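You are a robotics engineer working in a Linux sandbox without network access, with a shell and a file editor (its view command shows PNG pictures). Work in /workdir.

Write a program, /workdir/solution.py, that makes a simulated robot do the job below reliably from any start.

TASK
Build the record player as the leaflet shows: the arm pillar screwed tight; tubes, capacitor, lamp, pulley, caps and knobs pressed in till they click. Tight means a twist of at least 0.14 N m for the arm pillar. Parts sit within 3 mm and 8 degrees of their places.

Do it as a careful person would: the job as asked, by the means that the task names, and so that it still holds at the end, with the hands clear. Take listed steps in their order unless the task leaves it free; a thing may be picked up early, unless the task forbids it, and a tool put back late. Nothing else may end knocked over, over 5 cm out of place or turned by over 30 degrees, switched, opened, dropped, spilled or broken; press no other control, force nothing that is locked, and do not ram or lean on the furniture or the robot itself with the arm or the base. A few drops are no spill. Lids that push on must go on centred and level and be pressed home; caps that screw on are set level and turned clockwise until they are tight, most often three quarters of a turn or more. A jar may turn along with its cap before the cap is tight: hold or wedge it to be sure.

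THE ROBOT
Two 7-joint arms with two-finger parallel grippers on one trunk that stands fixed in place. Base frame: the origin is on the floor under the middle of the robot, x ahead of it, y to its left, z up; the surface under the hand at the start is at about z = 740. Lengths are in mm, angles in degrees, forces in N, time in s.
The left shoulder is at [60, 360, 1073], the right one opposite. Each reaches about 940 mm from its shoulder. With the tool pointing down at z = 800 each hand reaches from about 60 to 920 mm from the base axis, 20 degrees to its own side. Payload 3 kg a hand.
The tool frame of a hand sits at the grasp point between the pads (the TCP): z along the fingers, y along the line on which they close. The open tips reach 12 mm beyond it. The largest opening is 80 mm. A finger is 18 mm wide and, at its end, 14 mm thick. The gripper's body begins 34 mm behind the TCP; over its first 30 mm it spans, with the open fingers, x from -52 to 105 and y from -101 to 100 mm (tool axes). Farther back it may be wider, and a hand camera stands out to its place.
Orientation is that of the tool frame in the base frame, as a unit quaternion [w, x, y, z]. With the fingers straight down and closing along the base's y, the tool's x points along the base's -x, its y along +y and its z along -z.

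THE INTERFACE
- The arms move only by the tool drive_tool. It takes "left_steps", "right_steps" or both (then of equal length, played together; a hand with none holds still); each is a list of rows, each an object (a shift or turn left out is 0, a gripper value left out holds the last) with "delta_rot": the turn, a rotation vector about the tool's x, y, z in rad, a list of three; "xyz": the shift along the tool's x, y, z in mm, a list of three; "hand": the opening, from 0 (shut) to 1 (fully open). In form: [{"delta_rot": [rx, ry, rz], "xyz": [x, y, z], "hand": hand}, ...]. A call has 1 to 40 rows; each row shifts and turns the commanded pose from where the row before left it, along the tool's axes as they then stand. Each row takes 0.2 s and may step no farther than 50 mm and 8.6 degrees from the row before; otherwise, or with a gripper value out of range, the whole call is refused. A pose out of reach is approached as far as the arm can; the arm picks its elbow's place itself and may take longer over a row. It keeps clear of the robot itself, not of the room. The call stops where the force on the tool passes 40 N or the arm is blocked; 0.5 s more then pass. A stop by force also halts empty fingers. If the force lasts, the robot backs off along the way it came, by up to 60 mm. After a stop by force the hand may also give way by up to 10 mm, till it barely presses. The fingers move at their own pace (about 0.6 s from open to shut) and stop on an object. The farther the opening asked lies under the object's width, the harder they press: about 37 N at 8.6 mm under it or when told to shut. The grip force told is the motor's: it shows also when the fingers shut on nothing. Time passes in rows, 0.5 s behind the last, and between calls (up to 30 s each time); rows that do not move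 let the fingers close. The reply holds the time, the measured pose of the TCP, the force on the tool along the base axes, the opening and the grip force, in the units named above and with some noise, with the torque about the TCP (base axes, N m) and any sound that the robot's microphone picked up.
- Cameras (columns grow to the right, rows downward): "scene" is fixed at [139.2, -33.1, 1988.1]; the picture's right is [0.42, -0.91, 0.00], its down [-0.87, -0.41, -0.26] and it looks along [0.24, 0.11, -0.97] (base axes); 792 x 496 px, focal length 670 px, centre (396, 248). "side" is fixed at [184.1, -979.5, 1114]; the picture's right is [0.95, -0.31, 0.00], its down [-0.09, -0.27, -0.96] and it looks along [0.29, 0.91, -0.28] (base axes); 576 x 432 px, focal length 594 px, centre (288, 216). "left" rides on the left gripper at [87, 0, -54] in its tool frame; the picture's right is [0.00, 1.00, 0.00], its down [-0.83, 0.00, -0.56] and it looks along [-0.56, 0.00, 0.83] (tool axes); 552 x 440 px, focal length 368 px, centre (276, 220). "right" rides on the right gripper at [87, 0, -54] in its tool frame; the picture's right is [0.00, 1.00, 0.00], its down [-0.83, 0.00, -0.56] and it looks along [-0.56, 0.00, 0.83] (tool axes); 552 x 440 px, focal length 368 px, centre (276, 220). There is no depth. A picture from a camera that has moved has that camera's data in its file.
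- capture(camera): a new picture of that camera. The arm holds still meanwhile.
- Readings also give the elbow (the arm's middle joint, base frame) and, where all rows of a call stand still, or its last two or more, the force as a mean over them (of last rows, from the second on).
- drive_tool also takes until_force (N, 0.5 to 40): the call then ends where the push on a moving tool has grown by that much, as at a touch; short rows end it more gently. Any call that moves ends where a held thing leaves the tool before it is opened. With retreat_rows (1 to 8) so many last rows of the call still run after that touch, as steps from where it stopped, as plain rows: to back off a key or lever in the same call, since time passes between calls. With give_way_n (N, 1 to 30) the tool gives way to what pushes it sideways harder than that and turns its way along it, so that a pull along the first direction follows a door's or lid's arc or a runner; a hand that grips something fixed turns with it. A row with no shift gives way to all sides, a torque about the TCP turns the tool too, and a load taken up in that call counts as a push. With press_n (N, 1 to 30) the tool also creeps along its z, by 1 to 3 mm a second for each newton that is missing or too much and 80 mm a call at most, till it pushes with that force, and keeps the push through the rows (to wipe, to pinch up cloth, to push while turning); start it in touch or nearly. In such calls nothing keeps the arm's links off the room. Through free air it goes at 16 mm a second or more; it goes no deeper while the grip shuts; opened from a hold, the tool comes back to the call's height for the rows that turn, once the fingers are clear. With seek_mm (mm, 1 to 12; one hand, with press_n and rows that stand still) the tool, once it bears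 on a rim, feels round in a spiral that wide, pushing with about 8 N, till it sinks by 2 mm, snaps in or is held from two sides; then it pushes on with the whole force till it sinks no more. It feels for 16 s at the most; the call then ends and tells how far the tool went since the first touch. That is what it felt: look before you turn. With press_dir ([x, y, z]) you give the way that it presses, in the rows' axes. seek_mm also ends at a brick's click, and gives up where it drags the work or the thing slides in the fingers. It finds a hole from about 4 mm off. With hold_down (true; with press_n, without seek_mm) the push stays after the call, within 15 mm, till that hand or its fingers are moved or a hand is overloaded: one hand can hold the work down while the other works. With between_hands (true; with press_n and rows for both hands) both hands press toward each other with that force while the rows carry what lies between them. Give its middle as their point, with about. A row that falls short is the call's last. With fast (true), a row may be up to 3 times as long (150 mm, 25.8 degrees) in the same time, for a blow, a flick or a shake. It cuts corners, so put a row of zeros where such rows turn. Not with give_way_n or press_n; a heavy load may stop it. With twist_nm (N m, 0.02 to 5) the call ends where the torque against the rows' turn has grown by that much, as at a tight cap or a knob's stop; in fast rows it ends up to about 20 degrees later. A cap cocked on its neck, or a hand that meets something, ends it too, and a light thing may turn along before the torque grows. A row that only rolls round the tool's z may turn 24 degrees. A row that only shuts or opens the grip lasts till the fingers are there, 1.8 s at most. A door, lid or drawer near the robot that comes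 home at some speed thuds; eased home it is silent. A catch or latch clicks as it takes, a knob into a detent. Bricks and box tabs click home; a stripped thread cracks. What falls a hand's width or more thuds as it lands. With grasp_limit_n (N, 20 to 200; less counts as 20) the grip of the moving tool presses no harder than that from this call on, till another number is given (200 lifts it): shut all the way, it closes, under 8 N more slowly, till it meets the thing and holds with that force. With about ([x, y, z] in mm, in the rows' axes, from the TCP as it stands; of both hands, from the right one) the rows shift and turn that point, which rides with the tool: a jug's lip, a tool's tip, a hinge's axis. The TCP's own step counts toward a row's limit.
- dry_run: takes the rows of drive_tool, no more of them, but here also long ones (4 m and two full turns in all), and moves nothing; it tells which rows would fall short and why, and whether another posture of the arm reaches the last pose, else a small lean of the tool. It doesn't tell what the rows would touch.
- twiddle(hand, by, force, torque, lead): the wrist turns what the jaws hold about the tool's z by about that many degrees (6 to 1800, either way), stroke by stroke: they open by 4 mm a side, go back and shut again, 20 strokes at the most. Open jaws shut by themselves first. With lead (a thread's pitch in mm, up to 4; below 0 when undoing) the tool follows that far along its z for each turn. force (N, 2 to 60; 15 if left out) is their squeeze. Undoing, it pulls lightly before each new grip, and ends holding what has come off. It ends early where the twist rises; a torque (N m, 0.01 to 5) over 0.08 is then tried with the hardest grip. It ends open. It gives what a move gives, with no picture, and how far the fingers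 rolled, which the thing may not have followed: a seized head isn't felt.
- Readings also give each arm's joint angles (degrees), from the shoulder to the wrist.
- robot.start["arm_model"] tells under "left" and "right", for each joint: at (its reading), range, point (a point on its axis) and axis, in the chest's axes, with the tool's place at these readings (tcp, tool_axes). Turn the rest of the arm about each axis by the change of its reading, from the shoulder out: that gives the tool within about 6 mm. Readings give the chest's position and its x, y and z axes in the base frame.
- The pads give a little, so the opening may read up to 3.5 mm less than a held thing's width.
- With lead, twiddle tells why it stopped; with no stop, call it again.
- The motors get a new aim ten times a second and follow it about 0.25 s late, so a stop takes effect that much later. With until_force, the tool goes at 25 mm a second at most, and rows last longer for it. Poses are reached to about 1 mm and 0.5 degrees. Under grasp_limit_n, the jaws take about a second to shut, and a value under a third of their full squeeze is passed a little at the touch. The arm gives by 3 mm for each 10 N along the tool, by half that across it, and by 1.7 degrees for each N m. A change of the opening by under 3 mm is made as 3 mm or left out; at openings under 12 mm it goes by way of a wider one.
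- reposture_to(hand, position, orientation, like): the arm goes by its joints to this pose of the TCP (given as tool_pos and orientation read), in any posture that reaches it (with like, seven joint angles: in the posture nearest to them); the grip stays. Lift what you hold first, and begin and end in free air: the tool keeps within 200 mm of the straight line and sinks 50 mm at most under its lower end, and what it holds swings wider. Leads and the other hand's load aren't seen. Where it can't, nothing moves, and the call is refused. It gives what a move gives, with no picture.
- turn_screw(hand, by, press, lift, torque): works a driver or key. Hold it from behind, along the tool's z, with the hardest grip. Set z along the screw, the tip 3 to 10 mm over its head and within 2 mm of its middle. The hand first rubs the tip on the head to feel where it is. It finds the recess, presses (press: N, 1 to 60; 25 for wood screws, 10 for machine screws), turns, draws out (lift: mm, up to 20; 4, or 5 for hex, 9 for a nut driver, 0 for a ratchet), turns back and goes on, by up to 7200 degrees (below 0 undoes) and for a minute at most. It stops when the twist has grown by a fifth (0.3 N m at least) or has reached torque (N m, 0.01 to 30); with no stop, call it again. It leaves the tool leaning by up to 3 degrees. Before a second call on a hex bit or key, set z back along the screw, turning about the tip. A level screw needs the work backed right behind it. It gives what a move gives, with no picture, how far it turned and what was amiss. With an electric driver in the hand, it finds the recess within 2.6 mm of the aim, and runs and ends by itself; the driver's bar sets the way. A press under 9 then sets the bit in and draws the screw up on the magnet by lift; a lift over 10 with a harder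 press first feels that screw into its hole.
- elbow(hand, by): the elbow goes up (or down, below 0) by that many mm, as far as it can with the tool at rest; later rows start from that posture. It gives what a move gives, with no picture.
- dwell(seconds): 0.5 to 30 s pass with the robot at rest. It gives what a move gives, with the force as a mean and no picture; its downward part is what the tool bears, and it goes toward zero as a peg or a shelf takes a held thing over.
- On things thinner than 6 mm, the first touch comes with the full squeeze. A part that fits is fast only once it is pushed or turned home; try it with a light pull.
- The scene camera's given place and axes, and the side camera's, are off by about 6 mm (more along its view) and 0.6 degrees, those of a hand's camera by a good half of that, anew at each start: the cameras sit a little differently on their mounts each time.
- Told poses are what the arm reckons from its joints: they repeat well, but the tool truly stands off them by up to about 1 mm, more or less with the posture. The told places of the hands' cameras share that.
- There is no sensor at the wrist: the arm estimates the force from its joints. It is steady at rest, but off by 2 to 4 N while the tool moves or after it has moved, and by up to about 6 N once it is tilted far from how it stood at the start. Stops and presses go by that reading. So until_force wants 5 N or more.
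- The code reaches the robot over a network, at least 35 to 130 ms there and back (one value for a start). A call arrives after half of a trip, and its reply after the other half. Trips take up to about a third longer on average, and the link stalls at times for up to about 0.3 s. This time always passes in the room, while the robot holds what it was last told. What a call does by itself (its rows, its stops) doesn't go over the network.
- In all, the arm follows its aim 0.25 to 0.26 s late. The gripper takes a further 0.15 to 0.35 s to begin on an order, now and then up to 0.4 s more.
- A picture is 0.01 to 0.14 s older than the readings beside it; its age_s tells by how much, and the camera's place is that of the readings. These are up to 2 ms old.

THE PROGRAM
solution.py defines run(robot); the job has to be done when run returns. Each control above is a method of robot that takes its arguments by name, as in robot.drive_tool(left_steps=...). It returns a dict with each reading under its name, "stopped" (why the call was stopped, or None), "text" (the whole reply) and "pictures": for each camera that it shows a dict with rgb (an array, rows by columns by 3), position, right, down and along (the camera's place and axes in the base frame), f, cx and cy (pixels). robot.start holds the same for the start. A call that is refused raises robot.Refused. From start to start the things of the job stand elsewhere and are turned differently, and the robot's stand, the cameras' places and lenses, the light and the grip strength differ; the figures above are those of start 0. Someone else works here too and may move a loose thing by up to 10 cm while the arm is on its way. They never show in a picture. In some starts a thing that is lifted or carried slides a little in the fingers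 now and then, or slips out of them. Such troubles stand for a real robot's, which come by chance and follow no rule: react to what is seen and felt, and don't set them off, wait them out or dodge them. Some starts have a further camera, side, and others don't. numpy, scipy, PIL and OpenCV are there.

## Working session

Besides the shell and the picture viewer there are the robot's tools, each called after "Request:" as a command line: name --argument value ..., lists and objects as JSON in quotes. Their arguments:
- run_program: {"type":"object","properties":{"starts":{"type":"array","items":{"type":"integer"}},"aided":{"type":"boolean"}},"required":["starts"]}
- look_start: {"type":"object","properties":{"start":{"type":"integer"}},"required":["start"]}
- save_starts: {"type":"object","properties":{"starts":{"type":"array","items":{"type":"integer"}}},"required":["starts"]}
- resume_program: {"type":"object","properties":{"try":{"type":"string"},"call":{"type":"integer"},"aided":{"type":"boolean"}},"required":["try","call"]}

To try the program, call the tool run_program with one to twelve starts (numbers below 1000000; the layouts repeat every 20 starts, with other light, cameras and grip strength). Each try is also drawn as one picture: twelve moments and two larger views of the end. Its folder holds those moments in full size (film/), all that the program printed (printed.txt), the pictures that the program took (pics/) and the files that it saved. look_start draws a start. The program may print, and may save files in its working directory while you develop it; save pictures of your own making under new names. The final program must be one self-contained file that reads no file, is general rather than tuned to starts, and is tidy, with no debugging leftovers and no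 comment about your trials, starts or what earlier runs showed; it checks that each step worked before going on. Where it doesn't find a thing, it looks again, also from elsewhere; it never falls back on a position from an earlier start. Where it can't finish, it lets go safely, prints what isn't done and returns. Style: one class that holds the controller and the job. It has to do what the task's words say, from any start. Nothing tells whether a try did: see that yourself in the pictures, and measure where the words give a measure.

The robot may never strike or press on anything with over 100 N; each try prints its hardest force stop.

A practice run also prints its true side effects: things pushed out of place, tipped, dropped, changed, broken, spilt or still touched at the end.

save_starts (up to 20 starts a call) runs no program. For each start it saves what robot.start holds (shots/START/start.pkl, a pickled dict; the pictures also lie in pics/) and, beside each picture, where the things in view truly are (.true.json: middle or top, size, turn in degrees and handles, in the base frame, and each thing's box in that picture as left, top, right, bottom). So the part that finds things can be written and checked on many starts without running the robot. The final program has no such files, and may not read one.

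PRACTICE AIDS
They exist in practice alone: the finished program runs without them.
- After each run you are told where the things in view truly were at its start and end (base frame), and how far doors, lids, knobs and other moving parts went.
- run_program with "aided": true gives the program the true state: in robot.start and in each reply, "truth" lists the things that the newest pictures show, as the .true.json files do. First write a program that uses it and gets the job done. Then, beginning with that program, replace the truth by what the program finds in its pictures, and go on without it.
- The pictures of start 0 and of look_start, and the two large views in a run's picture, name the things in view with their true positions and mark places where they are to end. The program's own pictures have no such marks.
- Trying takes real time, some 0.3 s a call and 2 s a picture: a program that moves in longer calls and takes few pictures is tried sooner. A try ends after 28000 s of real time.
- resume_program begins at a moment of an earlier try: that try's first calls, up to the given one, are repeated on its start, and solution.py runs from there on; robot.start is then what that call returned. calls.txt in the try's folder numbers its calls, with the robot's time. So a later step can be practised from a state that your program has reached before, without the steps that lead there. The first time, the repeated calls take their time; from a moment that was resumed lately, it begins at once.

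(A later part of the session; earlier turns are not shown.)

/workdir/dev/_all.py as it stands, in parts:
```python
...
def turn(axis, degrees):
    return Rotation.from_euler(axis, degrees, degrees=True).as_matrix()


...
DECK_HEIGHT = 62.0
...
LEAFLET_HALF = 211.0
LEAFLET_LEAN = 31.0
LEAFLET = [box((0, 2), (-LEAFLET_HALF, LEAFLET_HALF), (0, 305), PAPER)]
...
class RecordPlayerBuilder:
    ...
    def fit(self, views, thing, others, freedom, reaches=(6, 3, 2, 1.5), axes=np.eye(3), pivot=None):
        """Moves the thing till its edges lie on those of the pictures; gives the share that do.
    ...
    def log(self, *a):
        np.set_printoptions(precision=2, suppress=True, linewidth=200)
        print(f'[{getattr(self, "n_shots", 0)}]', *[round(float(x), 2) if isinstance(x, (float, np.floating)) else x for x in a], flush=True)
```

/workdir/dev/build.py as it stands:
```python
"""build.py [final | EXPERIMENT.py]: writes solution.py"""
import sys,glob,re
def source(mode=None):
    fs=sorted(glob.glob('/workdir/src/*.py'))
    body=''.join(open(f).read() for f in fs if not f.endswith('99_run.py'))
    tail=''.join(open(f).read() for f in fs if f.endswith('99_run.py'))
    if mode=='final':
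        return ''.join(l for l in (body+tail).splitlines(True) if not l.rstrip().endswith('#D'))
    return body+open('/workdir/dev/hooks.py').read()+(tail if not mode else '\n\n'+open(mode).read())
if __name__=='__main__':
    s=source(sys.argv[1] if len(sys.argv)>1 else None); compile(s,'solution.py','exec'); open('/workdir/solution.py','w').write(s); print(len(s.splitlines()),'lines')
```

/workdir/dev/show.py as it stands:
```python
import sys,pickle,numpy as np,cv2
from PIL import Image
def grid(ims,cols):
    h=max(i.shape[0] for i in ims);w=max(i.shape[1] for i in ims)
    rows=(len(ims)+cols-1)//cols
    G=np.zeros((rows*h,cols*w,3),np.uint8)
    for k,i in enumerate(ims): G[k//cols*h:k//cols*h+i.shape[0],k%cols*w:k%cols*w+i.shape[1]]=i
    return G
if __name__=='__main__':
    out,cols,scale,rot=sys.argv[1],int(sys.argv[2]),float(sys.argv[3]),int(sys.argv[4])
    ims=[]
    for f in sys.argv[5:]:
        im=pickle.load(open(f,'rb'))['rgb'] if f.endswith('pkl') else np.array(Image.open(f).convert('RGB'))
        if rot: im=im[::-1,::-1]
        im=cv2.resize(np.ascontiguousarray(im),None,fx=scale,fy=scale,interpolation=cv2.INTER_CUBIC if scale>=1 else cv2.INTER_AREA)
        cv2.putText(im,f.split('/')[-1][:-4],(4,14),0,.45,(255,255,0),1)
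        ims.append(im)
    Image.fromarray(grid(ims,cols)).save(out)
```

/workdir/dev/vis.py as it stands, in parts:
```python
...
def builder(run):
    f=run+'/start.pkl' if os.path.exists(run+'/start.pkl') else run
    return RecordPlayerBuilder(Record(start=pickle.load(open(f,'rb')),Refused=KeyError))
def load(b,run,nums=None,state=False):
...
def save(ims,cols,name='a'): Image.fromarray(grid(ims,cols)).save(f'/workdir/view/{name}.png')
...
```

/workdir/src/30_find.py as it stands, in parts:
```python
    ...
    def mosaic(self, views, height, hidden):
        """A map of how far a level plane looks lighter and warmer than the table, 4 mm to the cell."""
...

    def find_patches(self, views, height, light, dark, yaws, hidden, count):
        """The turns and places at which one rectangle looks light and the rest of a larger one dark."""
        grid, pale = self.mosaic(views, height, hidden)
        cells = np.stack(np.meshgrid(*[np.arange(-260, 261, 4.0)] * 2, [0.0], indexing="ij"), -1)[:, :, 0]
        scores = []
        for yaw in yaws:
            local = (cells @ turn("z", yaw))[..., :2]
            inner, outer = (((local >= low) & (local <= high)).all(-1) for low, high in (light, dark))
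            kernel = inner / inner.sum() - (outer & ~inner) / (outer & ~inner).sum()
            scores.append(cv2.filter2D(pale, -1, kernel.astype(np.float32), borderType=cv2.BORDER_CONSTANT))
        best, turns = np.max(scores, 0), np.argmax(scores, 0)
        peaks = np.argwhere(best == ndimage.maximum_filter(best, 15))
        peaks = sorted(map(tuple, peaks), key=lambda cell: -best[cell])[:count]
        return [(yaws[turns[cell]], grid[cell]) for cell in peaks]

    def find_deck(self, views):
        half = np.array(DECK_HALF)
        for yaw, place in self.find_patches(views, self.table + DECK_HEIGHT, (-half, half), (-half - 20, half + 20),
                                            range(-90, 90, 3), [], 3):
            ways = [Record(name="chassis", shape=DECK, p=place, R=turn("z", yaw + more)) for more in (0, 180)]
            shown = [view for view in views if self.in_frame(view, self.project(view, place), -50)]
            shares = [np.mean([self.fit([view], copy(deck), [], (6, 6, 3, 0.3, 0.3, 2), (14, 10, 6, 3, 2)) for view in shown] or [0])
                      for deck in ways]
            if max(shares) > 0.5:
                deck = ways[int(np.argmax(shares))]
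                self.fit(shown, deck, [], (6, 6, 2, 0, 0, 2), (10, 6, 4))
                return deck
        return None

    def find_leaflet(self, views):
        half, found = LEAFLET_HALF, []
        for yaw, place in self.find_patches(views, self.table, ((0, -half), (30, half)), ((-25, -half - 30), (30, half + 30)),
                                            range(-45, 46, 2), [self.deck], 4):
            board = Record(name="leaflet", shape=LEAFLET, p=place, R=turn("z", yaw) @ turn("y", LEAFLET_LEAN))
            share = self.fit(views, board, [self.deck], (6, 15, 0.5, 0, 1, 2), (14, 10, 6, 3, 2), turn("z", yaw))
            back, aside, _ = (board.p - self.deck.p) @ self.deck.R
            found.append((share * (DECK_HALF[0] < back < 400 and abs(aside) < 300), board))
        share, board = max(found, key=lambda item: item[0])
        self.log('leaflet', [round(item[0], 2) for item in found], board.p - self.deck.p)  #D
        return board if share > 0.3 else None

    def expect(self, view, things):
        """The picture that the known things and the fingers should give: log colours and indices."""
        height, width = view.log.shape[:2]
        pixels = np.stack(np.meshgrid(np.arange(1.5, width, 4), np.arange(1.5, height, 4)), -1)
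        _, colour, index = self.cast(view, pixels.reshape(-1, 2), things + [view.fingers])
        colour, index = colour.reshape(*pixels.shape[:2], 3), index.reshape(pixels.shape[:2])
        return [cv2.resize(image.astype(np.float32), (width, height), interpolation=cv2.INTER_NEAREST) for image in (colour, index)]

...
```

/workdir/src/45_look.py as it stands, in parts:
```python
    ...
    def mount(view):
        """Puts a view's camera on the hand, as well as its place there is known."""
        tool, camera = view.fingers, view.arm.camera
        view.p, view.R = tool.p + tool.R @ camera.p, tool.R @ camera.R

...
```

Request:
run_program --starts '[0,1,2,3,4,5,6,7,8,9]' --aided true

```text
start 0: the program ran to its end; ended at 154 s after 126 calls; force stops 0; side effects: none; picture: runs/009_start0/film.png
truly, at the start (base frame, mm): idler wheel middle [317.0, 572.0, 745.0], turned -54.0 degrees; platter bearing middle [353.0, 457.0, 750.0], turned -75.0 degrees; platter middle [630.0, 482.0, 760.0], turned 54.0 degrees; output transformer middle [434.0, -296.0, 760.0], turned 157.0 degrees; arm rest middle [645.0, -321.0, 762.0], turned -128.0 degrees; tone arm middle [575.0, -212.0, 753.0], turned -92.0 degrees; counterweight middle [624.0, -410.0, 747.0], turned 156.0 degrees; motor pulley middle [357.0, 310.0, 749.0], turned 47.0 degrees; spindle cap middle [409.0, 346.0, 748.0], turned 93.0 degrees; amplifier tube middle [408.0, 563.0, 755.0], turned 145.0 degrees; amplifier tube middle [306.0, 213.0, 755.0], turned -56.0 degrees; capacitor middle [367.0, -182.0, 756.0], turned 159.0 degrees; pilot lamp middle [428.0, -117.0, 749.0], turned 23.0 degrees; arm pillar middle [486.0, -425.0, 753.0], turned -137.0 degrees; pivot cap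 middle [533.0, -321.0, 748.0], turned 133.0 degrees; control knob middle [351.0, -123.0, 749.0], turned -47.0 degrees
truly, at the end (base frame, mm): idler wheel middle [317.0, 572.0, 745.0], turned -54.0 degrees; platter bearing middle [353.0, 457.0, 750.0], turned -75.0 degrees; platter middle [630.0, 482.0, 760.0], turned 54.0 degrees; output transformer middle [434.0, -296.0, 760.0], turned 157.0 degrees; arm rest middle [645.0, -321.0, 762.0], turned -128.0 degrees; tone arm middle [575.0, -212.0, 753.0], turned -92.0 degrees; counterweight middle [624.0, -410.0, 747.0], turned 156.0 degrees; motor pulley middle [357.0, 310.0, 749.0], turned 47.0 degrees; spindle cap middle [409.0, 346.0, 748.0], turned 93.0 degrees; amplifier tube middle [408.0, 563.0, 755.0], turned 145.0 degrees; amplifier tube middle [306.0, 213.0, 755.0], turned -56.0 degrees; capacitor middle [367.0, -182.0, 756.0], turned 159.0 degrees; pilot lamp middle [428.0, -117.0, 749.0], turned 23.0 degrees; arm pillar middle [486.0, -425.0, 753.0], turned -137.0 degrees; pivot cap middle [533.0, -321.0, 748.0], turned 133.0 degrees; control knob middle [351.0, -123.0, 749.0], turned -47.0 degrees
[8] leaflet [np.float64(0.0), np.float64(0.0), np.float64(0.32), np.float64(0.71)] [217.52  16.3  -65.69]
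[18] leaflet [np.float64(0.0), np.float64(0.0), np.float64(0.88), np.float64(0.28)] [217.76  15.63 -60.72]
[34] deck [475.22 100.2  802.28] 0.08 18 16 112

start 1: the program ran to its end; ended at 154 s after 127 calls; force stops 0; side effects: none; picture: runs/009_start1/film.png
truly, at the start (base frame, mm): idler wheel middle [541.0, 312.0, 745.0], turned -7.0 degrees; platter bearing middle [399.0, 441.0, 750.0], turned -12.0 degrees; platter middle [696.0, 293.0, 760.0], turned 163.0 degrees; output transformer middle [463.0, -424.0, 760.0], turned 7.0 degrees; arm rest middle [680.0, -381.0, 762.0], turned -18.0 degrees; tone arm middle [591.0, -262.0, 753.0], turned -88.0 degrees; counterweight middle [518.0, -345.0, 747.0], turned 106.0 degrees; motor pulley middle [534.0, 175.0, 749.0], turned -142.0 degrees; spindle cap middle [510.0, 452.0, 748.0], turned -146.0 degrees; amplifier tube middle [399.0, 206.0, 755.0], turned -144.0 degrees; amplifier tube middle [391.0, -41.0, 755.0], turned 101.0 degrees; capacitor middle [673.0, -554.0, 756.0], turned 68.0 degrees; pilot lamp middle [504.0, -545.0, 749.0], turned 152.0 degrees; arm pillar middle [399.0, -116.0, 753.0], turned -9.0 degrees; pivot cap middle [433.0, -476.0, 748.0], turned 7.0 degrees; control knob middle [763.0, -328.0, 749.0], turned -60.0 degrees
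truly, at the end (base frame, mm): idler wheel middle [541.0, 312.0, 745.0], turned -7.0 degrees; platter bearing middle [399.0, 441.0, 750.0], turned -12.0 degrees; platter middle [696.0, 293.0, 760.0], turned 163.0 degrees; output transformer middle [463.0, -424.0, 760.0], turned 7.0 degrees; arm rest middle [680.0, -381.0, 762.0], turned -18.0 degrees; tone arm middle [591.0, -262.0, 753.0], turned -88.0 degrees; counterweight middle [518.0, -345.0, 747.0], turned 106.0 degrees; motor pulley middle [534.0, 175.0, 749.0], turned -142.0 degrees; spindle cap middle [510.0, 452.0, 748.0], turned -146.0 degrees; amplifier tube middle [399.0, 206.0, 755.0], turned -144.0 degrees; amplifier tube middle [391.0, -41.0, 755.0], turned 101.0 degrees; capacitor middle [673.0, -554.0, 756.0], turned 68.0 degrees; pilot lamp middle [504.0, -545.0, 749.0], turned 152.0 degrees; arm pillar middle [399.0, -116.0, 753.0], turned -9.0 degrees; pivot cap middle [433.0, -476.0, 748.0], turned 7.0 degrees; control knob middle [763.0, -328.0, 749.0], turned -60.0 degrees
[8] leaflet [np.float64(0.85), np.float64(0.0), np.float64(0.0), np.float64(0.0)] [202.23 -19.71 -58.89]
[18] leaflet [np.float64(0.88), np.float64(0.0), np.float64(0.0), np.float64(0.0)] [203.21 -19.97 -61.54]
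[34] deck [574.86 -50.34 802.43] 0.09 18 16 111

start 2: the program ran to its end; ended at 163 s after 128 calls; force stops 0; side effects: none; picture: runs/009_start2/film.png
truly, at the start (base frame, mm): idler wheel middle [362.0, 374.0, 745.0], turned 28.0 degrees; platter bearing middle [441.0, 338.0, 750.0], turned 77.0 degrees; platter middle [687.0, 493.0, 760.0], turned 67.0 degrees; output transformer middle [834.0, -166.0, 760.0], turned 136.0 degrees; arm rest middle [513.0, -264.0, 762.0], turned 127.0 degrees; tone arm middle [543.0, -138.0, 753.0], turned -89.0 degrees; counterweight middle [760.0, -257.0, 747.0], turned 76.0 degrees; motor pulley middle [455.0, 489.0, 749.0], turned -44.0 degrees; spindle cap middle [753.0, 139.0, 748.0], turned 50.0 degrees; amplifier tube middle [490.0, 415.0, 755.0], turned 133.0 degrees; amplifier tube middle [448.0, 614.0, 755.0], turned -95.0 degrees; capacitor middle [716.0, -147.0, 756.0], turned 127.0 degrees; pilot lamp middle [404.0, -186.0, 749.0], turned 96.0 degrees; arm pillar middle [351.0, -282.0, 753.0], turned 143.0 degrees; pivot cap middle [569.0, -196.0, 748.0], turned -164.0 degrees; control knob middle [722.0, -329.0, 749.0], turned -20.0 degrees
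truly, at the end (base frame, mm): idler wheel middle [362.0, 374.0, 745.0], turned 28.0 degrees; platter bearing middle [441.0, 338.0, 750.0], turned 77.0 degrees; platter middle [687.0, 493.0, 760.0], turned 67.0 degrees; output transformer middle [834.0, -166.0, 760.0], turned 136.0 degrees; arm rest middle [513.0, -264.0, 762.0], turned 127.0 degrees; tone arm middle [543.0, -138.0, 753.0], turned -89.0 degrees; counterweight middle [760.0, -257.0, 747.0], turned 76.0 degrees; motor pulley middle [455.0, 489.0, 749.0], turned -44.0 degrees; spindle cap middle [753.0, 139.0, 748.0], turned 50.0 degrees; amplifier tube middle [490.0, 415.0, 755.0], turned 133.0 degrees; amplifier tube middle [448.0, 614.0, 755.0], turned -95.0 degrees; capacitor middle [716.0, -147.0, 756.0], turned 127.0 degrees; pilot lamp middle [404.0, -186.0, 749.0], turned 96.0 degrees; arm pillar middle [351.0, -282.0, 753.0], turned 143.0 degrees; pivot cap middle [569.0, -196.0, 748.0], turned -164.0 degrees; control knob middle [722.0, -329.0, 749.0], turned -20.0 degrees
[8] leaflet [np.float64(0.68), np.float64(0.0), np.float64(0.0), np.float64(0.0)] [235.45  21.02 -59.66]
[18] leaflet [np.float64(0.88), np.float64(0.0), np.float64(0.0), np.float64(0.0)] [235.78  21.5  -61.09]
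[34] deck [575.1   99.92 801.86] -0.01 18 16 119

start 3: the program ran to its end; ended at 155 s after 126 calls; force stops 0; side effects: none; picture: runs/009_start3/film.png
truly, at the start (base frame, mm): idler wheel middle [405.0, 261.0, 745.0], turned 59.0 degrees; platter bearing middle [329.0, 173.0, 750.0], turned -87.0 degrees; platter middle [637.0, 330.0, 760.0], turned 158.0 degrees; output transformer middle [366.0, -322.0, 760.0], turned -125.0 degrees; arm rest middle [316.0, -186.0, 762.0], turned -177.0 degrees; tone arm middle [502.0, -251.0, 753.0], turned 94.0 degrees; counterweight middle [542.0, -480.0, 747.0], turned 43.0 degrees; motor pulley middle [464.0, 354.0, 749.0], turned -56.0 degrees; spindle cap middle [309.0, -109.0, 748.0], turned 16.0 degrees; amplifier tube middle [301.0, 366.0, 755.0], turned -122.0 degrees; amplifier tube middle [439.0, 468.0, 755.0], turned -53.0 degrees; capacitor middle [411.0, -407.0, 756.0], turned -13.0 degrees; pilot lamp middle [406.0, -456.0, 749.0], turned -14.0 degrees; arm pillar middle [596.0, -313.0, 753.0], turned -174.0 degrees; pivot cap middle [485.0, -457.0, 748.0], turned 72.0 degrees; control knob middle [682.0, -352.0, 749.0], turned -152.0 degrees
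truly, at the end (base frame, mm): idler wheel middle [405.0, 261.0, 745.0], turned 59.0 degrees; platter bearing middle [329.0, 173.0, 750.0], turned -87.0 degrees; platter middle [637.0, 330.0, 760.0], turned 158.0 degrees; output transformer middle [366.0, -322.0, 760.0], turned -125.0 degrees; arm rest middle [316.0, -186.0, 762.0], turned -177.0 degrees; tone arm middle [502.0, -251.0, 753.0], turned 94.0 degrees; counterweight middle [542.0, -480.0, 747.0], turned 43.0 degrees; motor pulley middle [464.0, 354.0, 749.0], turned -56.0 degrees; spindle cap middle [309.0, -109.0, 748.0], turned 16.0 degrees; amplifier tube middle [301.0, 366.0, 755.0], turned -122.0 degrees; amplifier tube middle [439.0, 468.0, 755.0], turned -53.0 degrees; capacitor middle [411.0, -407.0, 756.0], turned -13.0 degrees; pilot lamp middle [406.0, -456.0, 749.0], turned -14.0 degrees; arm pillar middle [596.0, -313.0, 753.0], turned -174.0 degrees; pivot cap middle [485.0, -457.0, 748.0], turned 72.0 degrees; control knob middle [682.0, -352.0, 749.0], turned -152.0 degrees
[8] leaflet [np.float64(0.7), np.float64(0.44), np.float64(0.0), np.float64(0.0)] [233.94 -26.74 -61.53]
[18] leaflet [np.float64(0.7), np.float64(0.0), np.float64(0.0), np.float64(0.0)] [233.42 -28.71 -60.91]
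[34] deck [474.86 -50.08 801.92] 0.01 18 16 116

start 4: the program ran to its end; ended at 154 s after 127 calls; force stops 0; side effects: none; picture: runs/009_start4/film.png
truly, at the start (base frame, mm): idler wheel middle [458.0, 342.0, 745.0], turned -131.0 degrees; platter bearing middle [469.0, 499.0, 750.0], turned -161.0 degrees; platter middle [812.0, 427.0, 760.0], turned -149.0 degrees; output transformer middle [689.0, -426.0, 760.0], turned -71.0 degrees; arm rest middle [449.0, 7.0, 762.0], turned 21.0 degrees; tone arm middle [568.0, -272.0, 753.0], turned -90.0 degrees; counterweight middle [474.0, -187.0, 747.0], turned -50.0 degrees; motor pulley middle [449.0, 403.0, 749.0], turned -87.0 degrees; spindle cap middle [646.0, 385.0, 748.0], turned 47.0 degrees; amplifier tube middle [453.0, 183.0, 755.0], turned 37.0 degrees; amplifier tube middle [626.0, 278.0, 755.0], turned -153.0 degrees; capacitor middle [599.0, -482.0, 756.0], turned 149.0 degrees; pilot lamp middle [480.0, -353.0, 749.0], turned 117.0 degrees; arm pillar middle [677.0, -353.0, 753.0], turned -131.0 degrees; pivot cap middle [847.0, -237.0, 748.0], turned 35.0 degrees; control knob middle [792.0, -278.0, 749.0], turned 36.0 degrees
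truly, at the end (base frame, mm): idler wheel middle [458.0, 342.0, 745.0], turned -131.0 degrees; platter bearing middle [469.0, 499.0, 750.0], turned -161.0 degrees; platter middle [812.0, 427.0, 760.0], turned -149.0 degrees; output transformer middle [689.0, -426.0, 760.0], turned -71.0 degrees; arm rest middle [449.0, 7.0, 762.0], turned 21.0 degrees; tone arm middle [568.0, -272.0, 753.0], turned -90.0 degrees; counterweight middle [474.0, -187.0, 747.0], turned -50.0 degrees; motor pulley middle [449.0, 403.0, 749.0], turned -87.0 degrees; spindle cap middle [646.0, 385.0, 748.0], turned 47.0 degrees; amplifier tube middle [453.0, 183.0, 755.0], turned 37.0 degrees; amplifier tube middle [626.0, 278.0, 755.0], turned -153.0 degrees; capacitor middle [599.0, -482.0, 756.0], turned 149.0 degrees; pilot lamp middle [480.0, -353.0, 749.0], turned 117.0 degrees; arm pillar middle [677.0, -353.0, 753.0], turned -131.0 degrees; pivot cap middle [847.0, -237.0, 748.0], turned 35.0 degrees; control knob middle [792.0, -278.0, 749.0], turned 36.0 degrees
[8] leaflet [np.float64(0.0), np.float64(0.43), np.float64(0.0), np.float64(0.5)] [239.26  32.96 -63.94]
[18] leaflet [np.float64(0.94), np.float64(0.0), np.float64(0.0), np.float64(0.0)] [234.77 -35.32 -62.28]
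[34] deck [624.75  50.18 801.89] -0.06 18 16 112

start 5: the program ran to its end; ended at 163 s after 128 calls; force stops 0; side effects: none; picture: runs/009_start5/film.png
truly, at the start (base frame, mm): idler wheel middle [578.0, 334.0, 745.0], turned 40.0 degrees; platter bearing middle [528.0, 405.0, 750.0], turned 74.0 degrees; platter middle [681.0, 511.0, 760.0], turned 112.0 degrees; output transformer middle [610.0, -351.0, 760.0], turned 52.0 degrees; arm rest middle [381.0, -7.0, 762.0], turned 97.0 degrees; tone arm middle [572.0, -107.0, 753.0], turned -86.0 degrees; counterweight middle [513.0, -195.0, 747.0], turned 14.0 degrees; motor pulley middle [373.0, 533.0, 749.0], turned -52.0 degrees; spindle cap middle [388.0, 173.0, 748.0], turned 69.0 degrees; amplifier tube middle [393.0, 286.0, 755.0], turned 68.0 degrees; amplifier tube middle [467.0, 481.0, 755.0], turned -168.0 degrees; capacitor middle [618.0, -220.0, 756.0], turned -148.0 degrees; pilot lamp middle [382.0, -84.0, 749.0], turned -48.0 degrees; arm pillar middle [495.0, -387.0, 753.0], turned 57.0 degrees; pivot cap middle [421.0, -276.0, 748.0], turned 62.0 degrees; control knob middle [690.0, -199.0, 749.0], turned 83.0 degrees
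truly, at the end (base frame, mm): idler wheel middle [578.0, 334.0, 745.0], turned 40.0 degrees; platter bearing middle [528.0, 405.0, 750.0], turned 74.0 degrees; platter middle [681.0, 511.0, 760.0], turned 112.0 degrees; output transformer middle [610.0, -351.0, 760.0], turned 52.0 degrees; arm rest middle [381.0, -7.0, 762.0], turned 97.0 degrees; tone arm middle [572.0, -107.0, 753.0], turned -86.0 degrees; counterweight middle [513.0, -195.0, 747.0], turned 14.0 degrees; motor pulley middle [373.0, 533.0, 749.0], turned -52.0 degrees; spindle cap middle [388.0, 173.0, 748.0], turned 69.0 degrees; amplifier tube middle [393.0, 286.0, 755.0], turned 68.0 degrees; amplifier tube middle [467.0, 481.0, 755.0], turned -168.0 degrees; capacitor middle [618.0, -220.0, 756.0], turned -148.0 degrees; pilot lamp middle [382.0, -84.0, 749.0], turned -48.0 degrees; arm pillar middle [495.0, -387.0, 753.0], turned 57.0 degrees; pivot cap middle [421.0, -276.0, 748.0], turned 62.0 degrees; control knob middle [690.0, -199.0, 749.0], turned 83.0 degrees
[8] leaflet [np.float64(0.55), np.float64(0.0), np.float64(0.47), np.float64(0.0)] [232.6    2.06 -60.56]
[18] leaflet [np.float64(0.86), np.float64(0.0), np.float64(0.0), np.float64(0.0)] [234.11   3.66 -61.38]
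[34] deck [575.21 100.19 802.02] -0.05 18 16 114

start 6: the program ran to its end; ended at 158 s after 126 calls; force stops 0; side effects: none; picture: runs/009_start6/film.png
truly, at the start (base frame, mm): idler wheel middle [432.0, 309.0, 745.0], turned 166.0 degrees; platter bearing middle [321.0, 301.0, 750.0], turned -179.0 degrees; platter middle [589.0, 502.0, 760.0], turned 83.0 degrees; output transformer middle [529.0, -371.0, 760.0], turned 81.0 degrees; arm rest middle [725.0, -159.0, 762.0], turned -70.0 degrees; tone arm middle [435.0, -206.0, 753.0], turned -92.0 degrees; counterweight middle [522.0, -436.0, 747.0], turned 158.0 degrees; motor pulley middle [559.0, 297.0, 749.0], turned 11.0 degrees; spindle cap middle [561.0, 356.0, 748.0], turned 52.0 degrees; amplifier tube middle [418.0, 515.0, 755.0], turned 136.0 degrees; amplifier tube middle [337.0, 160.0, 755.0], turned 176.0 degrees; capacitor middle [698.0, -255.0, 756.0], turned -165.0 degrees; pilot lamp middle [363.0, -346.0, 749.0], turned 89.0 degrees; arm pillar middle [778.0, -224.0, 753.0], turned 60.0 degrees; pivot cap middle [365.0, -78.0, 748.0], turned -114.0 degrees; control knob middle [362.0, 13.0, 749.0], turned -151.0 degrees
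truly, at the end (base frame, mm): idler wheel middle [432.0, 309.0, 745.0], turned 166.0 degrees; platter bearing middle [321.0, 301.0, 750.0], turned -179.0 degrees; platter middle [589.0, 502.0, 760.0], turned 83.0 degrees; output transformer middle [529.0, -371.0, 760.0], turned 81.0 degrees; arm rest middle [725.0, -159.0, 762.0], turned -70.0 degrees; tone arm middle [435.0, -206.0, 753.0], turned -92.0 degrees; counterweight middle [522.0, -436.0, 747.0], turned 158.0 degrees; motor pulley middle [559.0, 297.0, 749.0], turned 11.0 degrees; spindle cap middle [561.0, 356.0, 748.0], turned 52.0 degrees; amplifier tube middle [418.0, 515.0, 755.0], turned 136.0 degrees; amplifier tube middle [337.0, 160.0, 755.0], turned 176.0 degrees; capacitor middle [698.0, -255.0, 756.0], turned -165.0 degrees; pilot lamp middle [363.0, -346.0, 749.0], turned 89.0 degrees; arm pillar middle [778.0, -224.0, 753.0], turned 60.0 degrees; pivot cap middle [365.0, -78.0, 748.0], turned -114.0 degrees; control knob middle [362.0, 13.0, 749.0], turned -151.0 degrees
[8] leaflet [np.float64(0.57), np.float64(0.0), np.float64(0.0), np.float64(0.0)] [205.78  42.33 -69.89]
[18] leaflet [np.float64(0.87), np.float64(0.0), np.float64(0.0), np.float64(0.0)] [203.6   39.64 -60.78]
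[34] deck [524.91  50.6  802.08] -0.02 18 16 115

start 7: the program ran to its end; ended at 161 s after 126 calls; force stops 0; side effects: none; picture: runs/009_start7/film.png
truly, at the start (base frame, mm): idler wheel middle [295.0, 194.0, 745.0], turned -179.0 degrees; platter bearing middle [285.0, 245.0, 750.0], turned -25.0 degrees; platter middle [548.0, 283.0, 760.0], turned -93.0 degrees; output transformer middle [281.0, -92.0, 760.0], turned 11.0 degrees; arm rest middle [567.0, -371.0, 762.0], turned 47.0 degrees; tone arm middle [500.0, -213.0, 753.0], turned -97.0 degrees; counterweight middle [477.0, -503.0, 747.0], turned 46.0 degrees; motor pulley middle [310.0, 139.0, 749.0], turned -36.0 degrees; spindle cap middle [421.0, 422.0, 748.0], turned -50.0 degrees; amplifier tube middle [378.0, 237.0, 755.0], turned 153.0 degrees; amplifier tube middle [256.0, 318.0, 755.0], turned 12.0 degrees; capacitor middle [406.0, -438.0, 756.0], turned 43.0 degrees; pilot lamp middle [484.0, -415.0, 749.0], turned -73.0 degrees; arm pillar middle [429.0, -306.0, 753.0], turned -157.0 degrees; pivot cap middle [632.0, -288.0, 748.0], turned 148.0 degrees; control knob middle [270.0, -1.0, 749.0], turned 84.0 degrees
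truly, at the end (base frame, mm): idler wheel middle [295.0, 194.0, 745.0], turned -179.0 degrees; platter bearing middle [285.0, 245.0, 750.0], turned -25.0 degrees; platter middle [548.0, 283.0, 760.0], turned -93.0 degrees; output transformer middle [281.0, -92.0, 760.0], turned 11.0 degrees; arm rest middle [567.0, -371.0, 762.0], turned 47.0 degrees; tone arm middle [500.0, -213.0, 753.0], turned -97.0 degrees; counterweight middle [477.0, -503.0, 747.0], turned 46.0 degrees; motor pulley middle [310.0, 139.0, 749.0], turned -36.0 degrees; spindle cap middle [421.0, 422.0, 748.0], turned -50.0 degrees; amplifier tube middle [378.0, 237.0, 755.0], turned 153.0 degrees; amplifier tube middle [256.0, 318.0, 755.0], turned 12.0 degrees; capacitor middle [406.0, -438.0, 756.0], turned 43.0 degrees; pilot lamp middle [484.0, -415.0, 749.0], turned -73.0 degrees; arm pillar middle [429.0, -306.0, 753.0], turned -157.0 degrees; pivot cap middle [632.0, -288.0, 748.0], turned 148.0 degrees; control knob middle [270.0, -1.0, 749.0], turned 84.0 degrees
[8] leaflet [np.float64(0.65), np.float64(0.0), np.float64(0.0), np.float64(0.0)] [207.31 -44.76 -60.65]
[18] leaflet [np.float64(0.84), np.float64(0.56), np.float64(0.0), np.float64(0.0)] [207.52 -44.57 -59.58]
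[34] deck [474.68   0.25 802.07] 0.05 18 16 116

start 8: the program ran to its end; ended at 156 s after 127 calls; force stops 0; side effects: none; picture: runs/009_start8/film.png
truly, at the start (base frame, mm): idler wheel middle [410.0, 283.0, 745.0], turned -57.0 degrees; platter bearing middle [458.0, 514.0, 750.0], turned 75.0 degrees; platter middle [677.0, 297.0, 760.0], turned -86.0 degrees; output transformer middle [676.0, -425.0, 760.0], turned -103.0 degrees; arm rest middle [547.0, -285.0, 762.0], turned -67.0 degrees; tone arm middle [542.0, -218.0, 753.0], turned -98.0 degrees; counterweight middle [535.0, -336.0, 747.0], turned -175.0 degrees; motor pulley middle [431.0, 424.0, 749.0], turned 174.0 degrees; spindle cap middle [487.0, 314.0, 748.0], turned -167.0 degrees; amplifier tube middle [346.0, 408.0, 754.0], turned -97.0 degrees; amplifier tube middle [546.0, 320.0, 755.0], turned -94.0 degrees; capacitor middle [839.0, -424.0, 756.0], turned 109.0 degrees; pilot lamp middle [490.0, -513.0, 749.0], turned -67.0 degrees; arm pillar middle [701.0, -221.0, 753.0], turned -89.0 degrees; pivot cap middle [498.0, -445.0, 748.0], turned -174.0 degrees; control knob middle [401.0, 44.0, 749.0], turned -20.0 degrees
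truly, at the end (base frame, mm): idler wheel middle [410.0, 283.0, 745.0], turned -57.0 degrees; platter bearing middle [458.0, 514.0, 750.0], turned 75.0 degrees; platter middle [677.0, 297.0, 760.0], turned -86.0 degrees; output transformer middle [676.0, -425.0, 760.0], turned -103.0 degrees; arm rest middle [547.0, -285.0, 762.0], turned -67.0 degrees; tone arm middle [542.0, -218.0, 753.0], turned -98.0 degrees; counterweight middle [535.0, -336.0, 747.0], turned -175.0 degrees; motor pulley middle [431.0, 424.0, 749.0], turned 174.0 degrees; spindle cap middle [487.0, 314.0, 748.0], turned -167.0 degrees; amplifier tube middle [346.0, 408.0, 754.0], turned -97.0 degrees; amplifier tube middle [546.0, 320.0, 755.0], turned -94.0 degrees; capacitor middle [839.0, -424.0, 756.0], turned 109.0 degrees; pilot lamp middle [490.0, -513.0, 749.0], turned -67.0 degrees; arm pillar middle [701.0, -221.0, 753.0], turned -89.0 degrees; pivot cap middle [498.0, -445.0, 748.0], turned -174.0 degrees; control knob middle [401.0, 44.0, 749.0], turned -20.0 degrees
[8] leaflet [np.float64(0.0), np.float64(0.5), np.float64(0.0), np.float64(0.0)] [ 187.02 -104.28  -58.91]
[18] leaflet [np.float64(0.0), np.float64(0.85), np.float64(0.0), np.float64(0.0)] [ 175.26 -113.62  -61.37]
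[34] deck [574.92   0.05 801.9 ] 0.09 18 16 116

start 9: the program ran to its end; ended at 163 s after 129 calls; force stops 0; side effects: none; picture: runs/009_start9/film.png
truly, at the start (base frame, mm): idler wheel middle [564.0, 187.0, 745.0], turned -140.0 degrees; platter bearing middle [586.0, 317.0, 750.0], turned 22.0 degrees; platter middle [801.0, 296.0, 760.0], turned -172.0 degrees; output transformer middle [727.0, -379.0, 760.0], turned 138.0 degrees; arm rest middle [460.0, -351.0, 762.0], turned 139.0 degrees; tone arm middle [782.0, -293.0, 753.0], turned -91.0 degrees; counterweight middle [629.0, -271.0, 747.0], turned 155.0 degrees; motor pulley middle [576.0, 398.0, 749.0], turned -173.0 degrees; spindle cap middle [485.0, 271.0, 748.0], turned -44.0 degrees; amplifier tube middle [491.0, 104.0, 755.0], turned 139.0 degrees; amplifier tube middle [652.0, 408.0, 755.0], turned -125.0 degrees; capacitor middle [803.0, -428.0, 756.0], turned -86.0 degrees; pilot lamp middle [623.0, -362.0, 749.0], turned -15.0 degrees; arm pillar middle [864.0, -492.0, 753.0], turned 141.0 degrees; pivot cap middle [500.0, -174.0, 748.0], turned -125.0 degrees; control knob middle [527.0, -299.0, 749.0], turned 61.0 degrees
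truly, at the end (base frame, mm): idler wheel middle [564.0, 187.0, 745.0], turned -140.0 degrees; platter bearing middle [586.0, 317.0, 750.0], turned 22.0 degrees; platter middle [801.0, 296.0, 760.0], turned -172.0 degrees; output transformer middle [727.0, -379.0, 760.0], turned 138.0 degrees; arm rest middle [460.0, -351.0, 762.0], turned 139.0 degrees; tone arm middle [782.0, -293.0, 753.0], turned -91.0 degrees; counterweight middle [629.0, -271.0, 747.0], turned 155.0 degrees; motor pulley middle [576.0, 398.0, 749.0], turned -173.0 degrees; spindle cap middle [485.0, 271.0, 748.0], turned -44.0 degrees; amplifier tube middle [491.0, 104.0, 755.0], turned 139.0 degrees; amplifier tube middle [652.0, 408.0, 755.0], turned -125.0 degrees; capacitor middle [803.0, -428.0, 756.0], turned -86.0 degrees; pilot lamp middle [623.0, -362.0, 749.0], turned -15.0 degrees; arm pillar middle [864.0, -492.0, 753.0], turned 141.0 degrees; pivot cap middle [500.0, -174.0, 748.0], turned -125.0 degrees; control knob middle [527.0, -299.0, 749.0], turned 61.0 degrees
[8] leaflet [np.float64(0.0), np.float64(0.0), np.float64(0.0), np.float64(0.0)] [ 437.4  -474.72  -61.14]
[18] leaflet [np.float64(0.0), np.float64(0.0), np.float64(0.0), np.float64(0.0)] [ 439.26 -474.06  -62.  ]
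[34] deck [674.74 -49.94 801.73] 0.01 18 16 118
```

```bash
cd /workdir && rm -f runs/*/cal.pkl && cat > dev/t.py <<'E'
from vis import *
r='runs/009_start9'; b=builder(r); W=load(b,r,range(1,9)); load(b,r,[19],True)
for w in W: b.mount(w)
g,p=b.mosaic(W,b.table,[b.deck])
im=np.dstack([np.clip(128+255*p,0,255).astype('u1')]*3)[::-1,::-1]
save([cv2.resize(im,(552,440))]+[w.rgb.astype('u1') for w in W],3)
E
python dev/t.py
```

```text
(no output)
```

View /workdir/view/a.png

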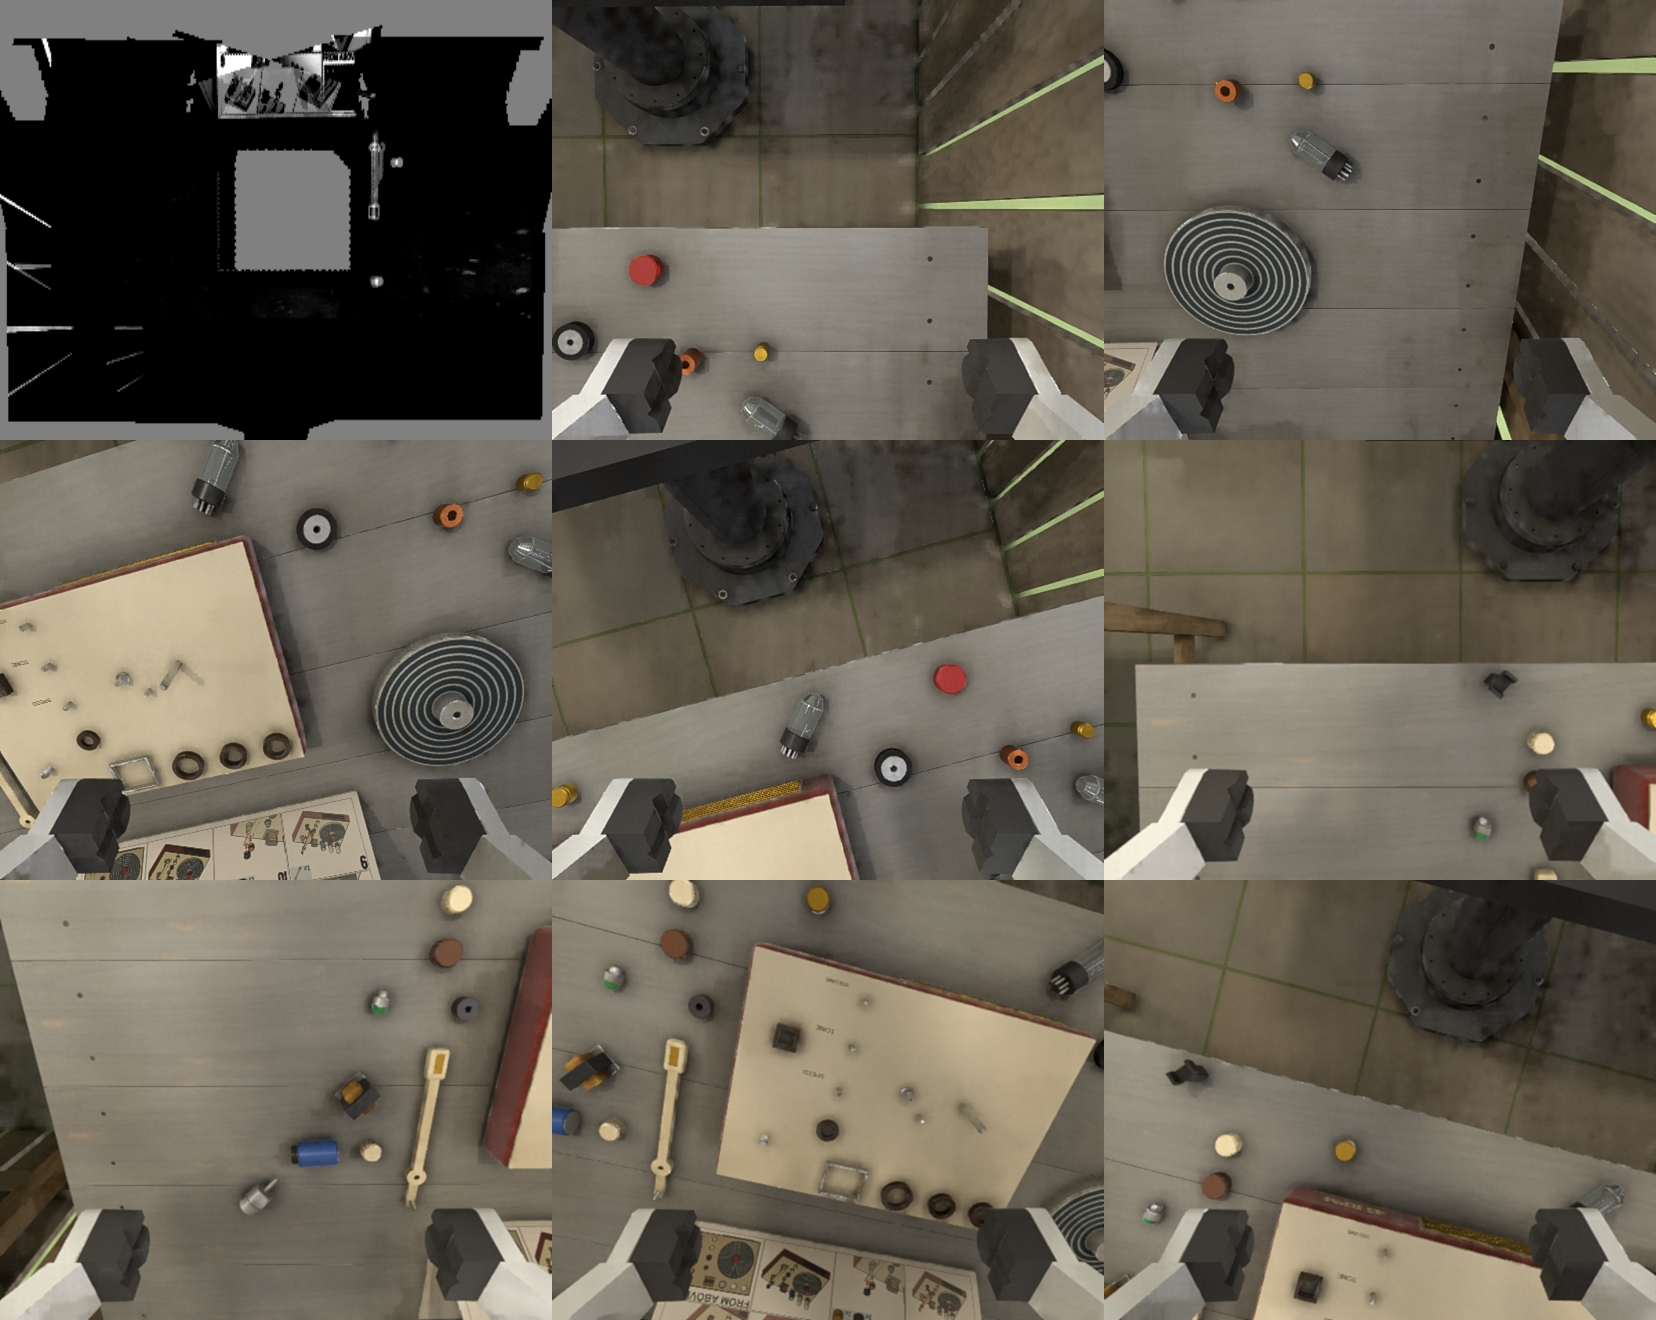

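```bash
cd /workdir && python - <<'E'
p='src/30_find.py'; s=open(p).read()
s=s.replace('''    def find_patches(self, views, height, light, dark, yaws, hidden, count):
        """The turns and places at which one rectangle looks light and the rest of a larger one dark."""''','''    def find_patches(self, views, middle, span, light, dark, yaws, hidden):
        """The turns and places round a middle at which one rectangle looks light and the rest of a larger one dark."""''')
s=s.replace("grid, pale = self.mosaic(views, height, hidden)","grid, pale = self.mosaic(views, middle[2], hidden)")
s=s.replace('''        peaks = np.argwhere(best == ndimage.maximum_filter(best, 15))
        peaks = sorted(map(tuple, peaks), key=lambda cell: -best[cell])[:count]
''','''        peaks = np.argwhere((best == ndimage.maximum_filter(best, 9)) & (np.abs(grid - middle)[..., :2] < span).all(-1))
        peaks = sorted(map(tuple, peaks), key=lambda cell: -best[cell])[:5]
''')
s=s.replace('''self.find_patches(views, self.table + DECK_HEIGHT, (-half, half), (-half - 20, half + 20),
                                            range(-90, 90, 3), [], 3):''','''self.find_patches(views, [600, 0, self.table + DECK_HEIGHT], (350, 500), (-half, half),
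                                            (-half - 20, half + 20), range(-90, 90, 3), []):''')
a=s.index("    def find_leaflet"); b=s.index("    def expect")
s=s[:a]+'''    def find_leaflet(self, views):
        """The leaflet that leans behind the chassis."""
        half, found = LEAFLET_HALF, [(0.3, None)]
        for yaw, place in self.find_patches(views, self.deck.p + [260, 0, -DECK_HEIGHT], (130, 250), ((0, -half), (30, half)),
                                            ((-25, -half - 30), (30, half + 30)), range(-30, 31, 2), [self.deck]):
            for aside in (0, -25, 25):
                R = turn("z", yaw)
                board = Record(name="leaflet", shape=LEAFLET, p=place + aside * R[:, 1], R=R @ turn("y", LEAFLET_LEAN))
                found.append((self.fit(views, board, [self.deck], (6, 15, 0.5, 0, 1, 2), (14, 10, 6, 3, 2), R), board))
        self.log('leaflet', np.sort([item[0] for item in found])[::-1][:6])  #D
        return max(found, key=lambda item: item[0])[1]

'''+s[b:]
open(p,'w').write(s)
p='dev/vis.py'; s=open(p).read()
open(p,'w').write(s)
E
cat > dev/t.py <<'E'
from vis import *
for s in sys.argv[1:]:
    r=f'runs/009_start{s}'; b=builder(r); W=load(b,r,range(1,9)); t=time.time(); b.deck=b.find_deck(W); l=b.find_leaflet(W)
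    print(s,b.deck.p,l and l.p-b.deck.p,time.time()-t)
    load(b,r,[19],True); W=load(b,r); 
    W=load(b,r,range(19,35),True)+load(b,r,range(1,19))
    l=b.find_leaflet(W); print('   ',l.p-b.deck.p, time.time()-t,flush=True)
E
(python dev/t.py 0 1 2 3 4 > /tmp/a.txt &  python dev/t.py 5 6 7 8 9 > /tmp/b.txt; wait); cat /tmp/a.txt /tmp/b.txt
```

```text
[0] leaflet [0.76 0.58 0.5  0.46 0.46 0.44]
0 [470.84  99.54 806.37] [216.06  16.17 -61.24] 2.51533579826355
[0] leaflet [0.95 0.76 0.74 0.74 0.73 0.67]
    [216.55  15.43 -57.01] 6.95688533782959
[0] leaflet [0.7  0.48 0.4  0.38 0.38 0.35]
1 [573.35 -48.97 798.7 ] [197.08 -19.46 -61.97] 2.366778612136841
[0] leaflet [0.86 0.72 0.67 0.67 0.66 0.65]
    [201.47 -19.11 -57.8 ] 7.573779106140137
[0] leaflet [0.69 0.68 0.63 0.61 0.33 0.31]
2 [574.03  99.86 800.48] [244.23  14.87 -62.03] 2.172058343887329
[0] leaflet [0.92 0.78 0.75 0.36 0.36 0.34]
    [233.69  20.86 -56.98] 6.046793222427368
[0] leaflet [0.68 0.41 0.4  0.39 0.37 0.37]
3 [471.91 -52.23 801.48] [234.01 -26.64 -61.98] 2.3003296852111816
[0] leaflet [0.76 0.65 0.58 0.57 0.53 0.5 ]
    [233.3  -28.28 -57.83] 6.710607528686523
[0] leaflet [0.53 0.44 0.43 0.43 0.42 0.4 ]
4 [626.29  50.9  803.83] [237.33  21.18 -61.99] 2.1966397762298584
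[0] leaflet [0.88 0.83 0.77 0.39 0.35 0.35]
    [232.71 -36.56 -58.3 ] 6.894077777862549
[0] leaflet [0.71 0.53 0.4  0.39 0.36 0.35]
5 [570.99 101.02 800.96] [243.95   7.93 -62.04] 2.233959674835205
[0] leaflet [0.89 0.79 0.74 0.35 0.34 0.33]
    [231.28   3.83 -56.43] 6.4949305057525635
[0] leaflet [0.61 0.43 0.4  0.34 0.33 0.32]
6 [521.35  51.19 809.74] [204.07  37.56 -61.02] 2.275071144104004
[0] leaflet [0.94 0.87 0.81 0.3  0.29 0.29]
    [202.38  39.44 -57.05] 6.743690729141235
[0] leaflet [0.65 0.44 0.43 0.33 0.32 0.32]
7 [472.27  -0.47 801.97] [207.32 -44.82 -60.7 ] 2.2631773948669434
[0] leaflet [0.9  0.8  0.77 0.74 0.73 0.7 ]
    [207.03 -44.61 -57.07] 7.175840854644775
[0] leaflet [0.82 0.54 0.37 0.37 0.37 0.36]
8 [573.48   2.11 798.98] [ 166.39 -112.37  -61.94] 2.324944257736206
[0] leaflet [0.93 0.73 0.7  0.69 0.69 0.66]
    [ 173.65 -112.98  -58.06] 6.81830906867981
[0] leaflet [0.72 0.68 0.51 0.5  0.43 0.37]
9 [672.6  -45.28 801.14] [244.4   -0.99 -61.99] 2.1981911659240723
[0] leaflet [0.91 0.85 0.8  0.74 0.73 0.67]
    [241.05   4.97 -57.53] 6.457545757293701
```

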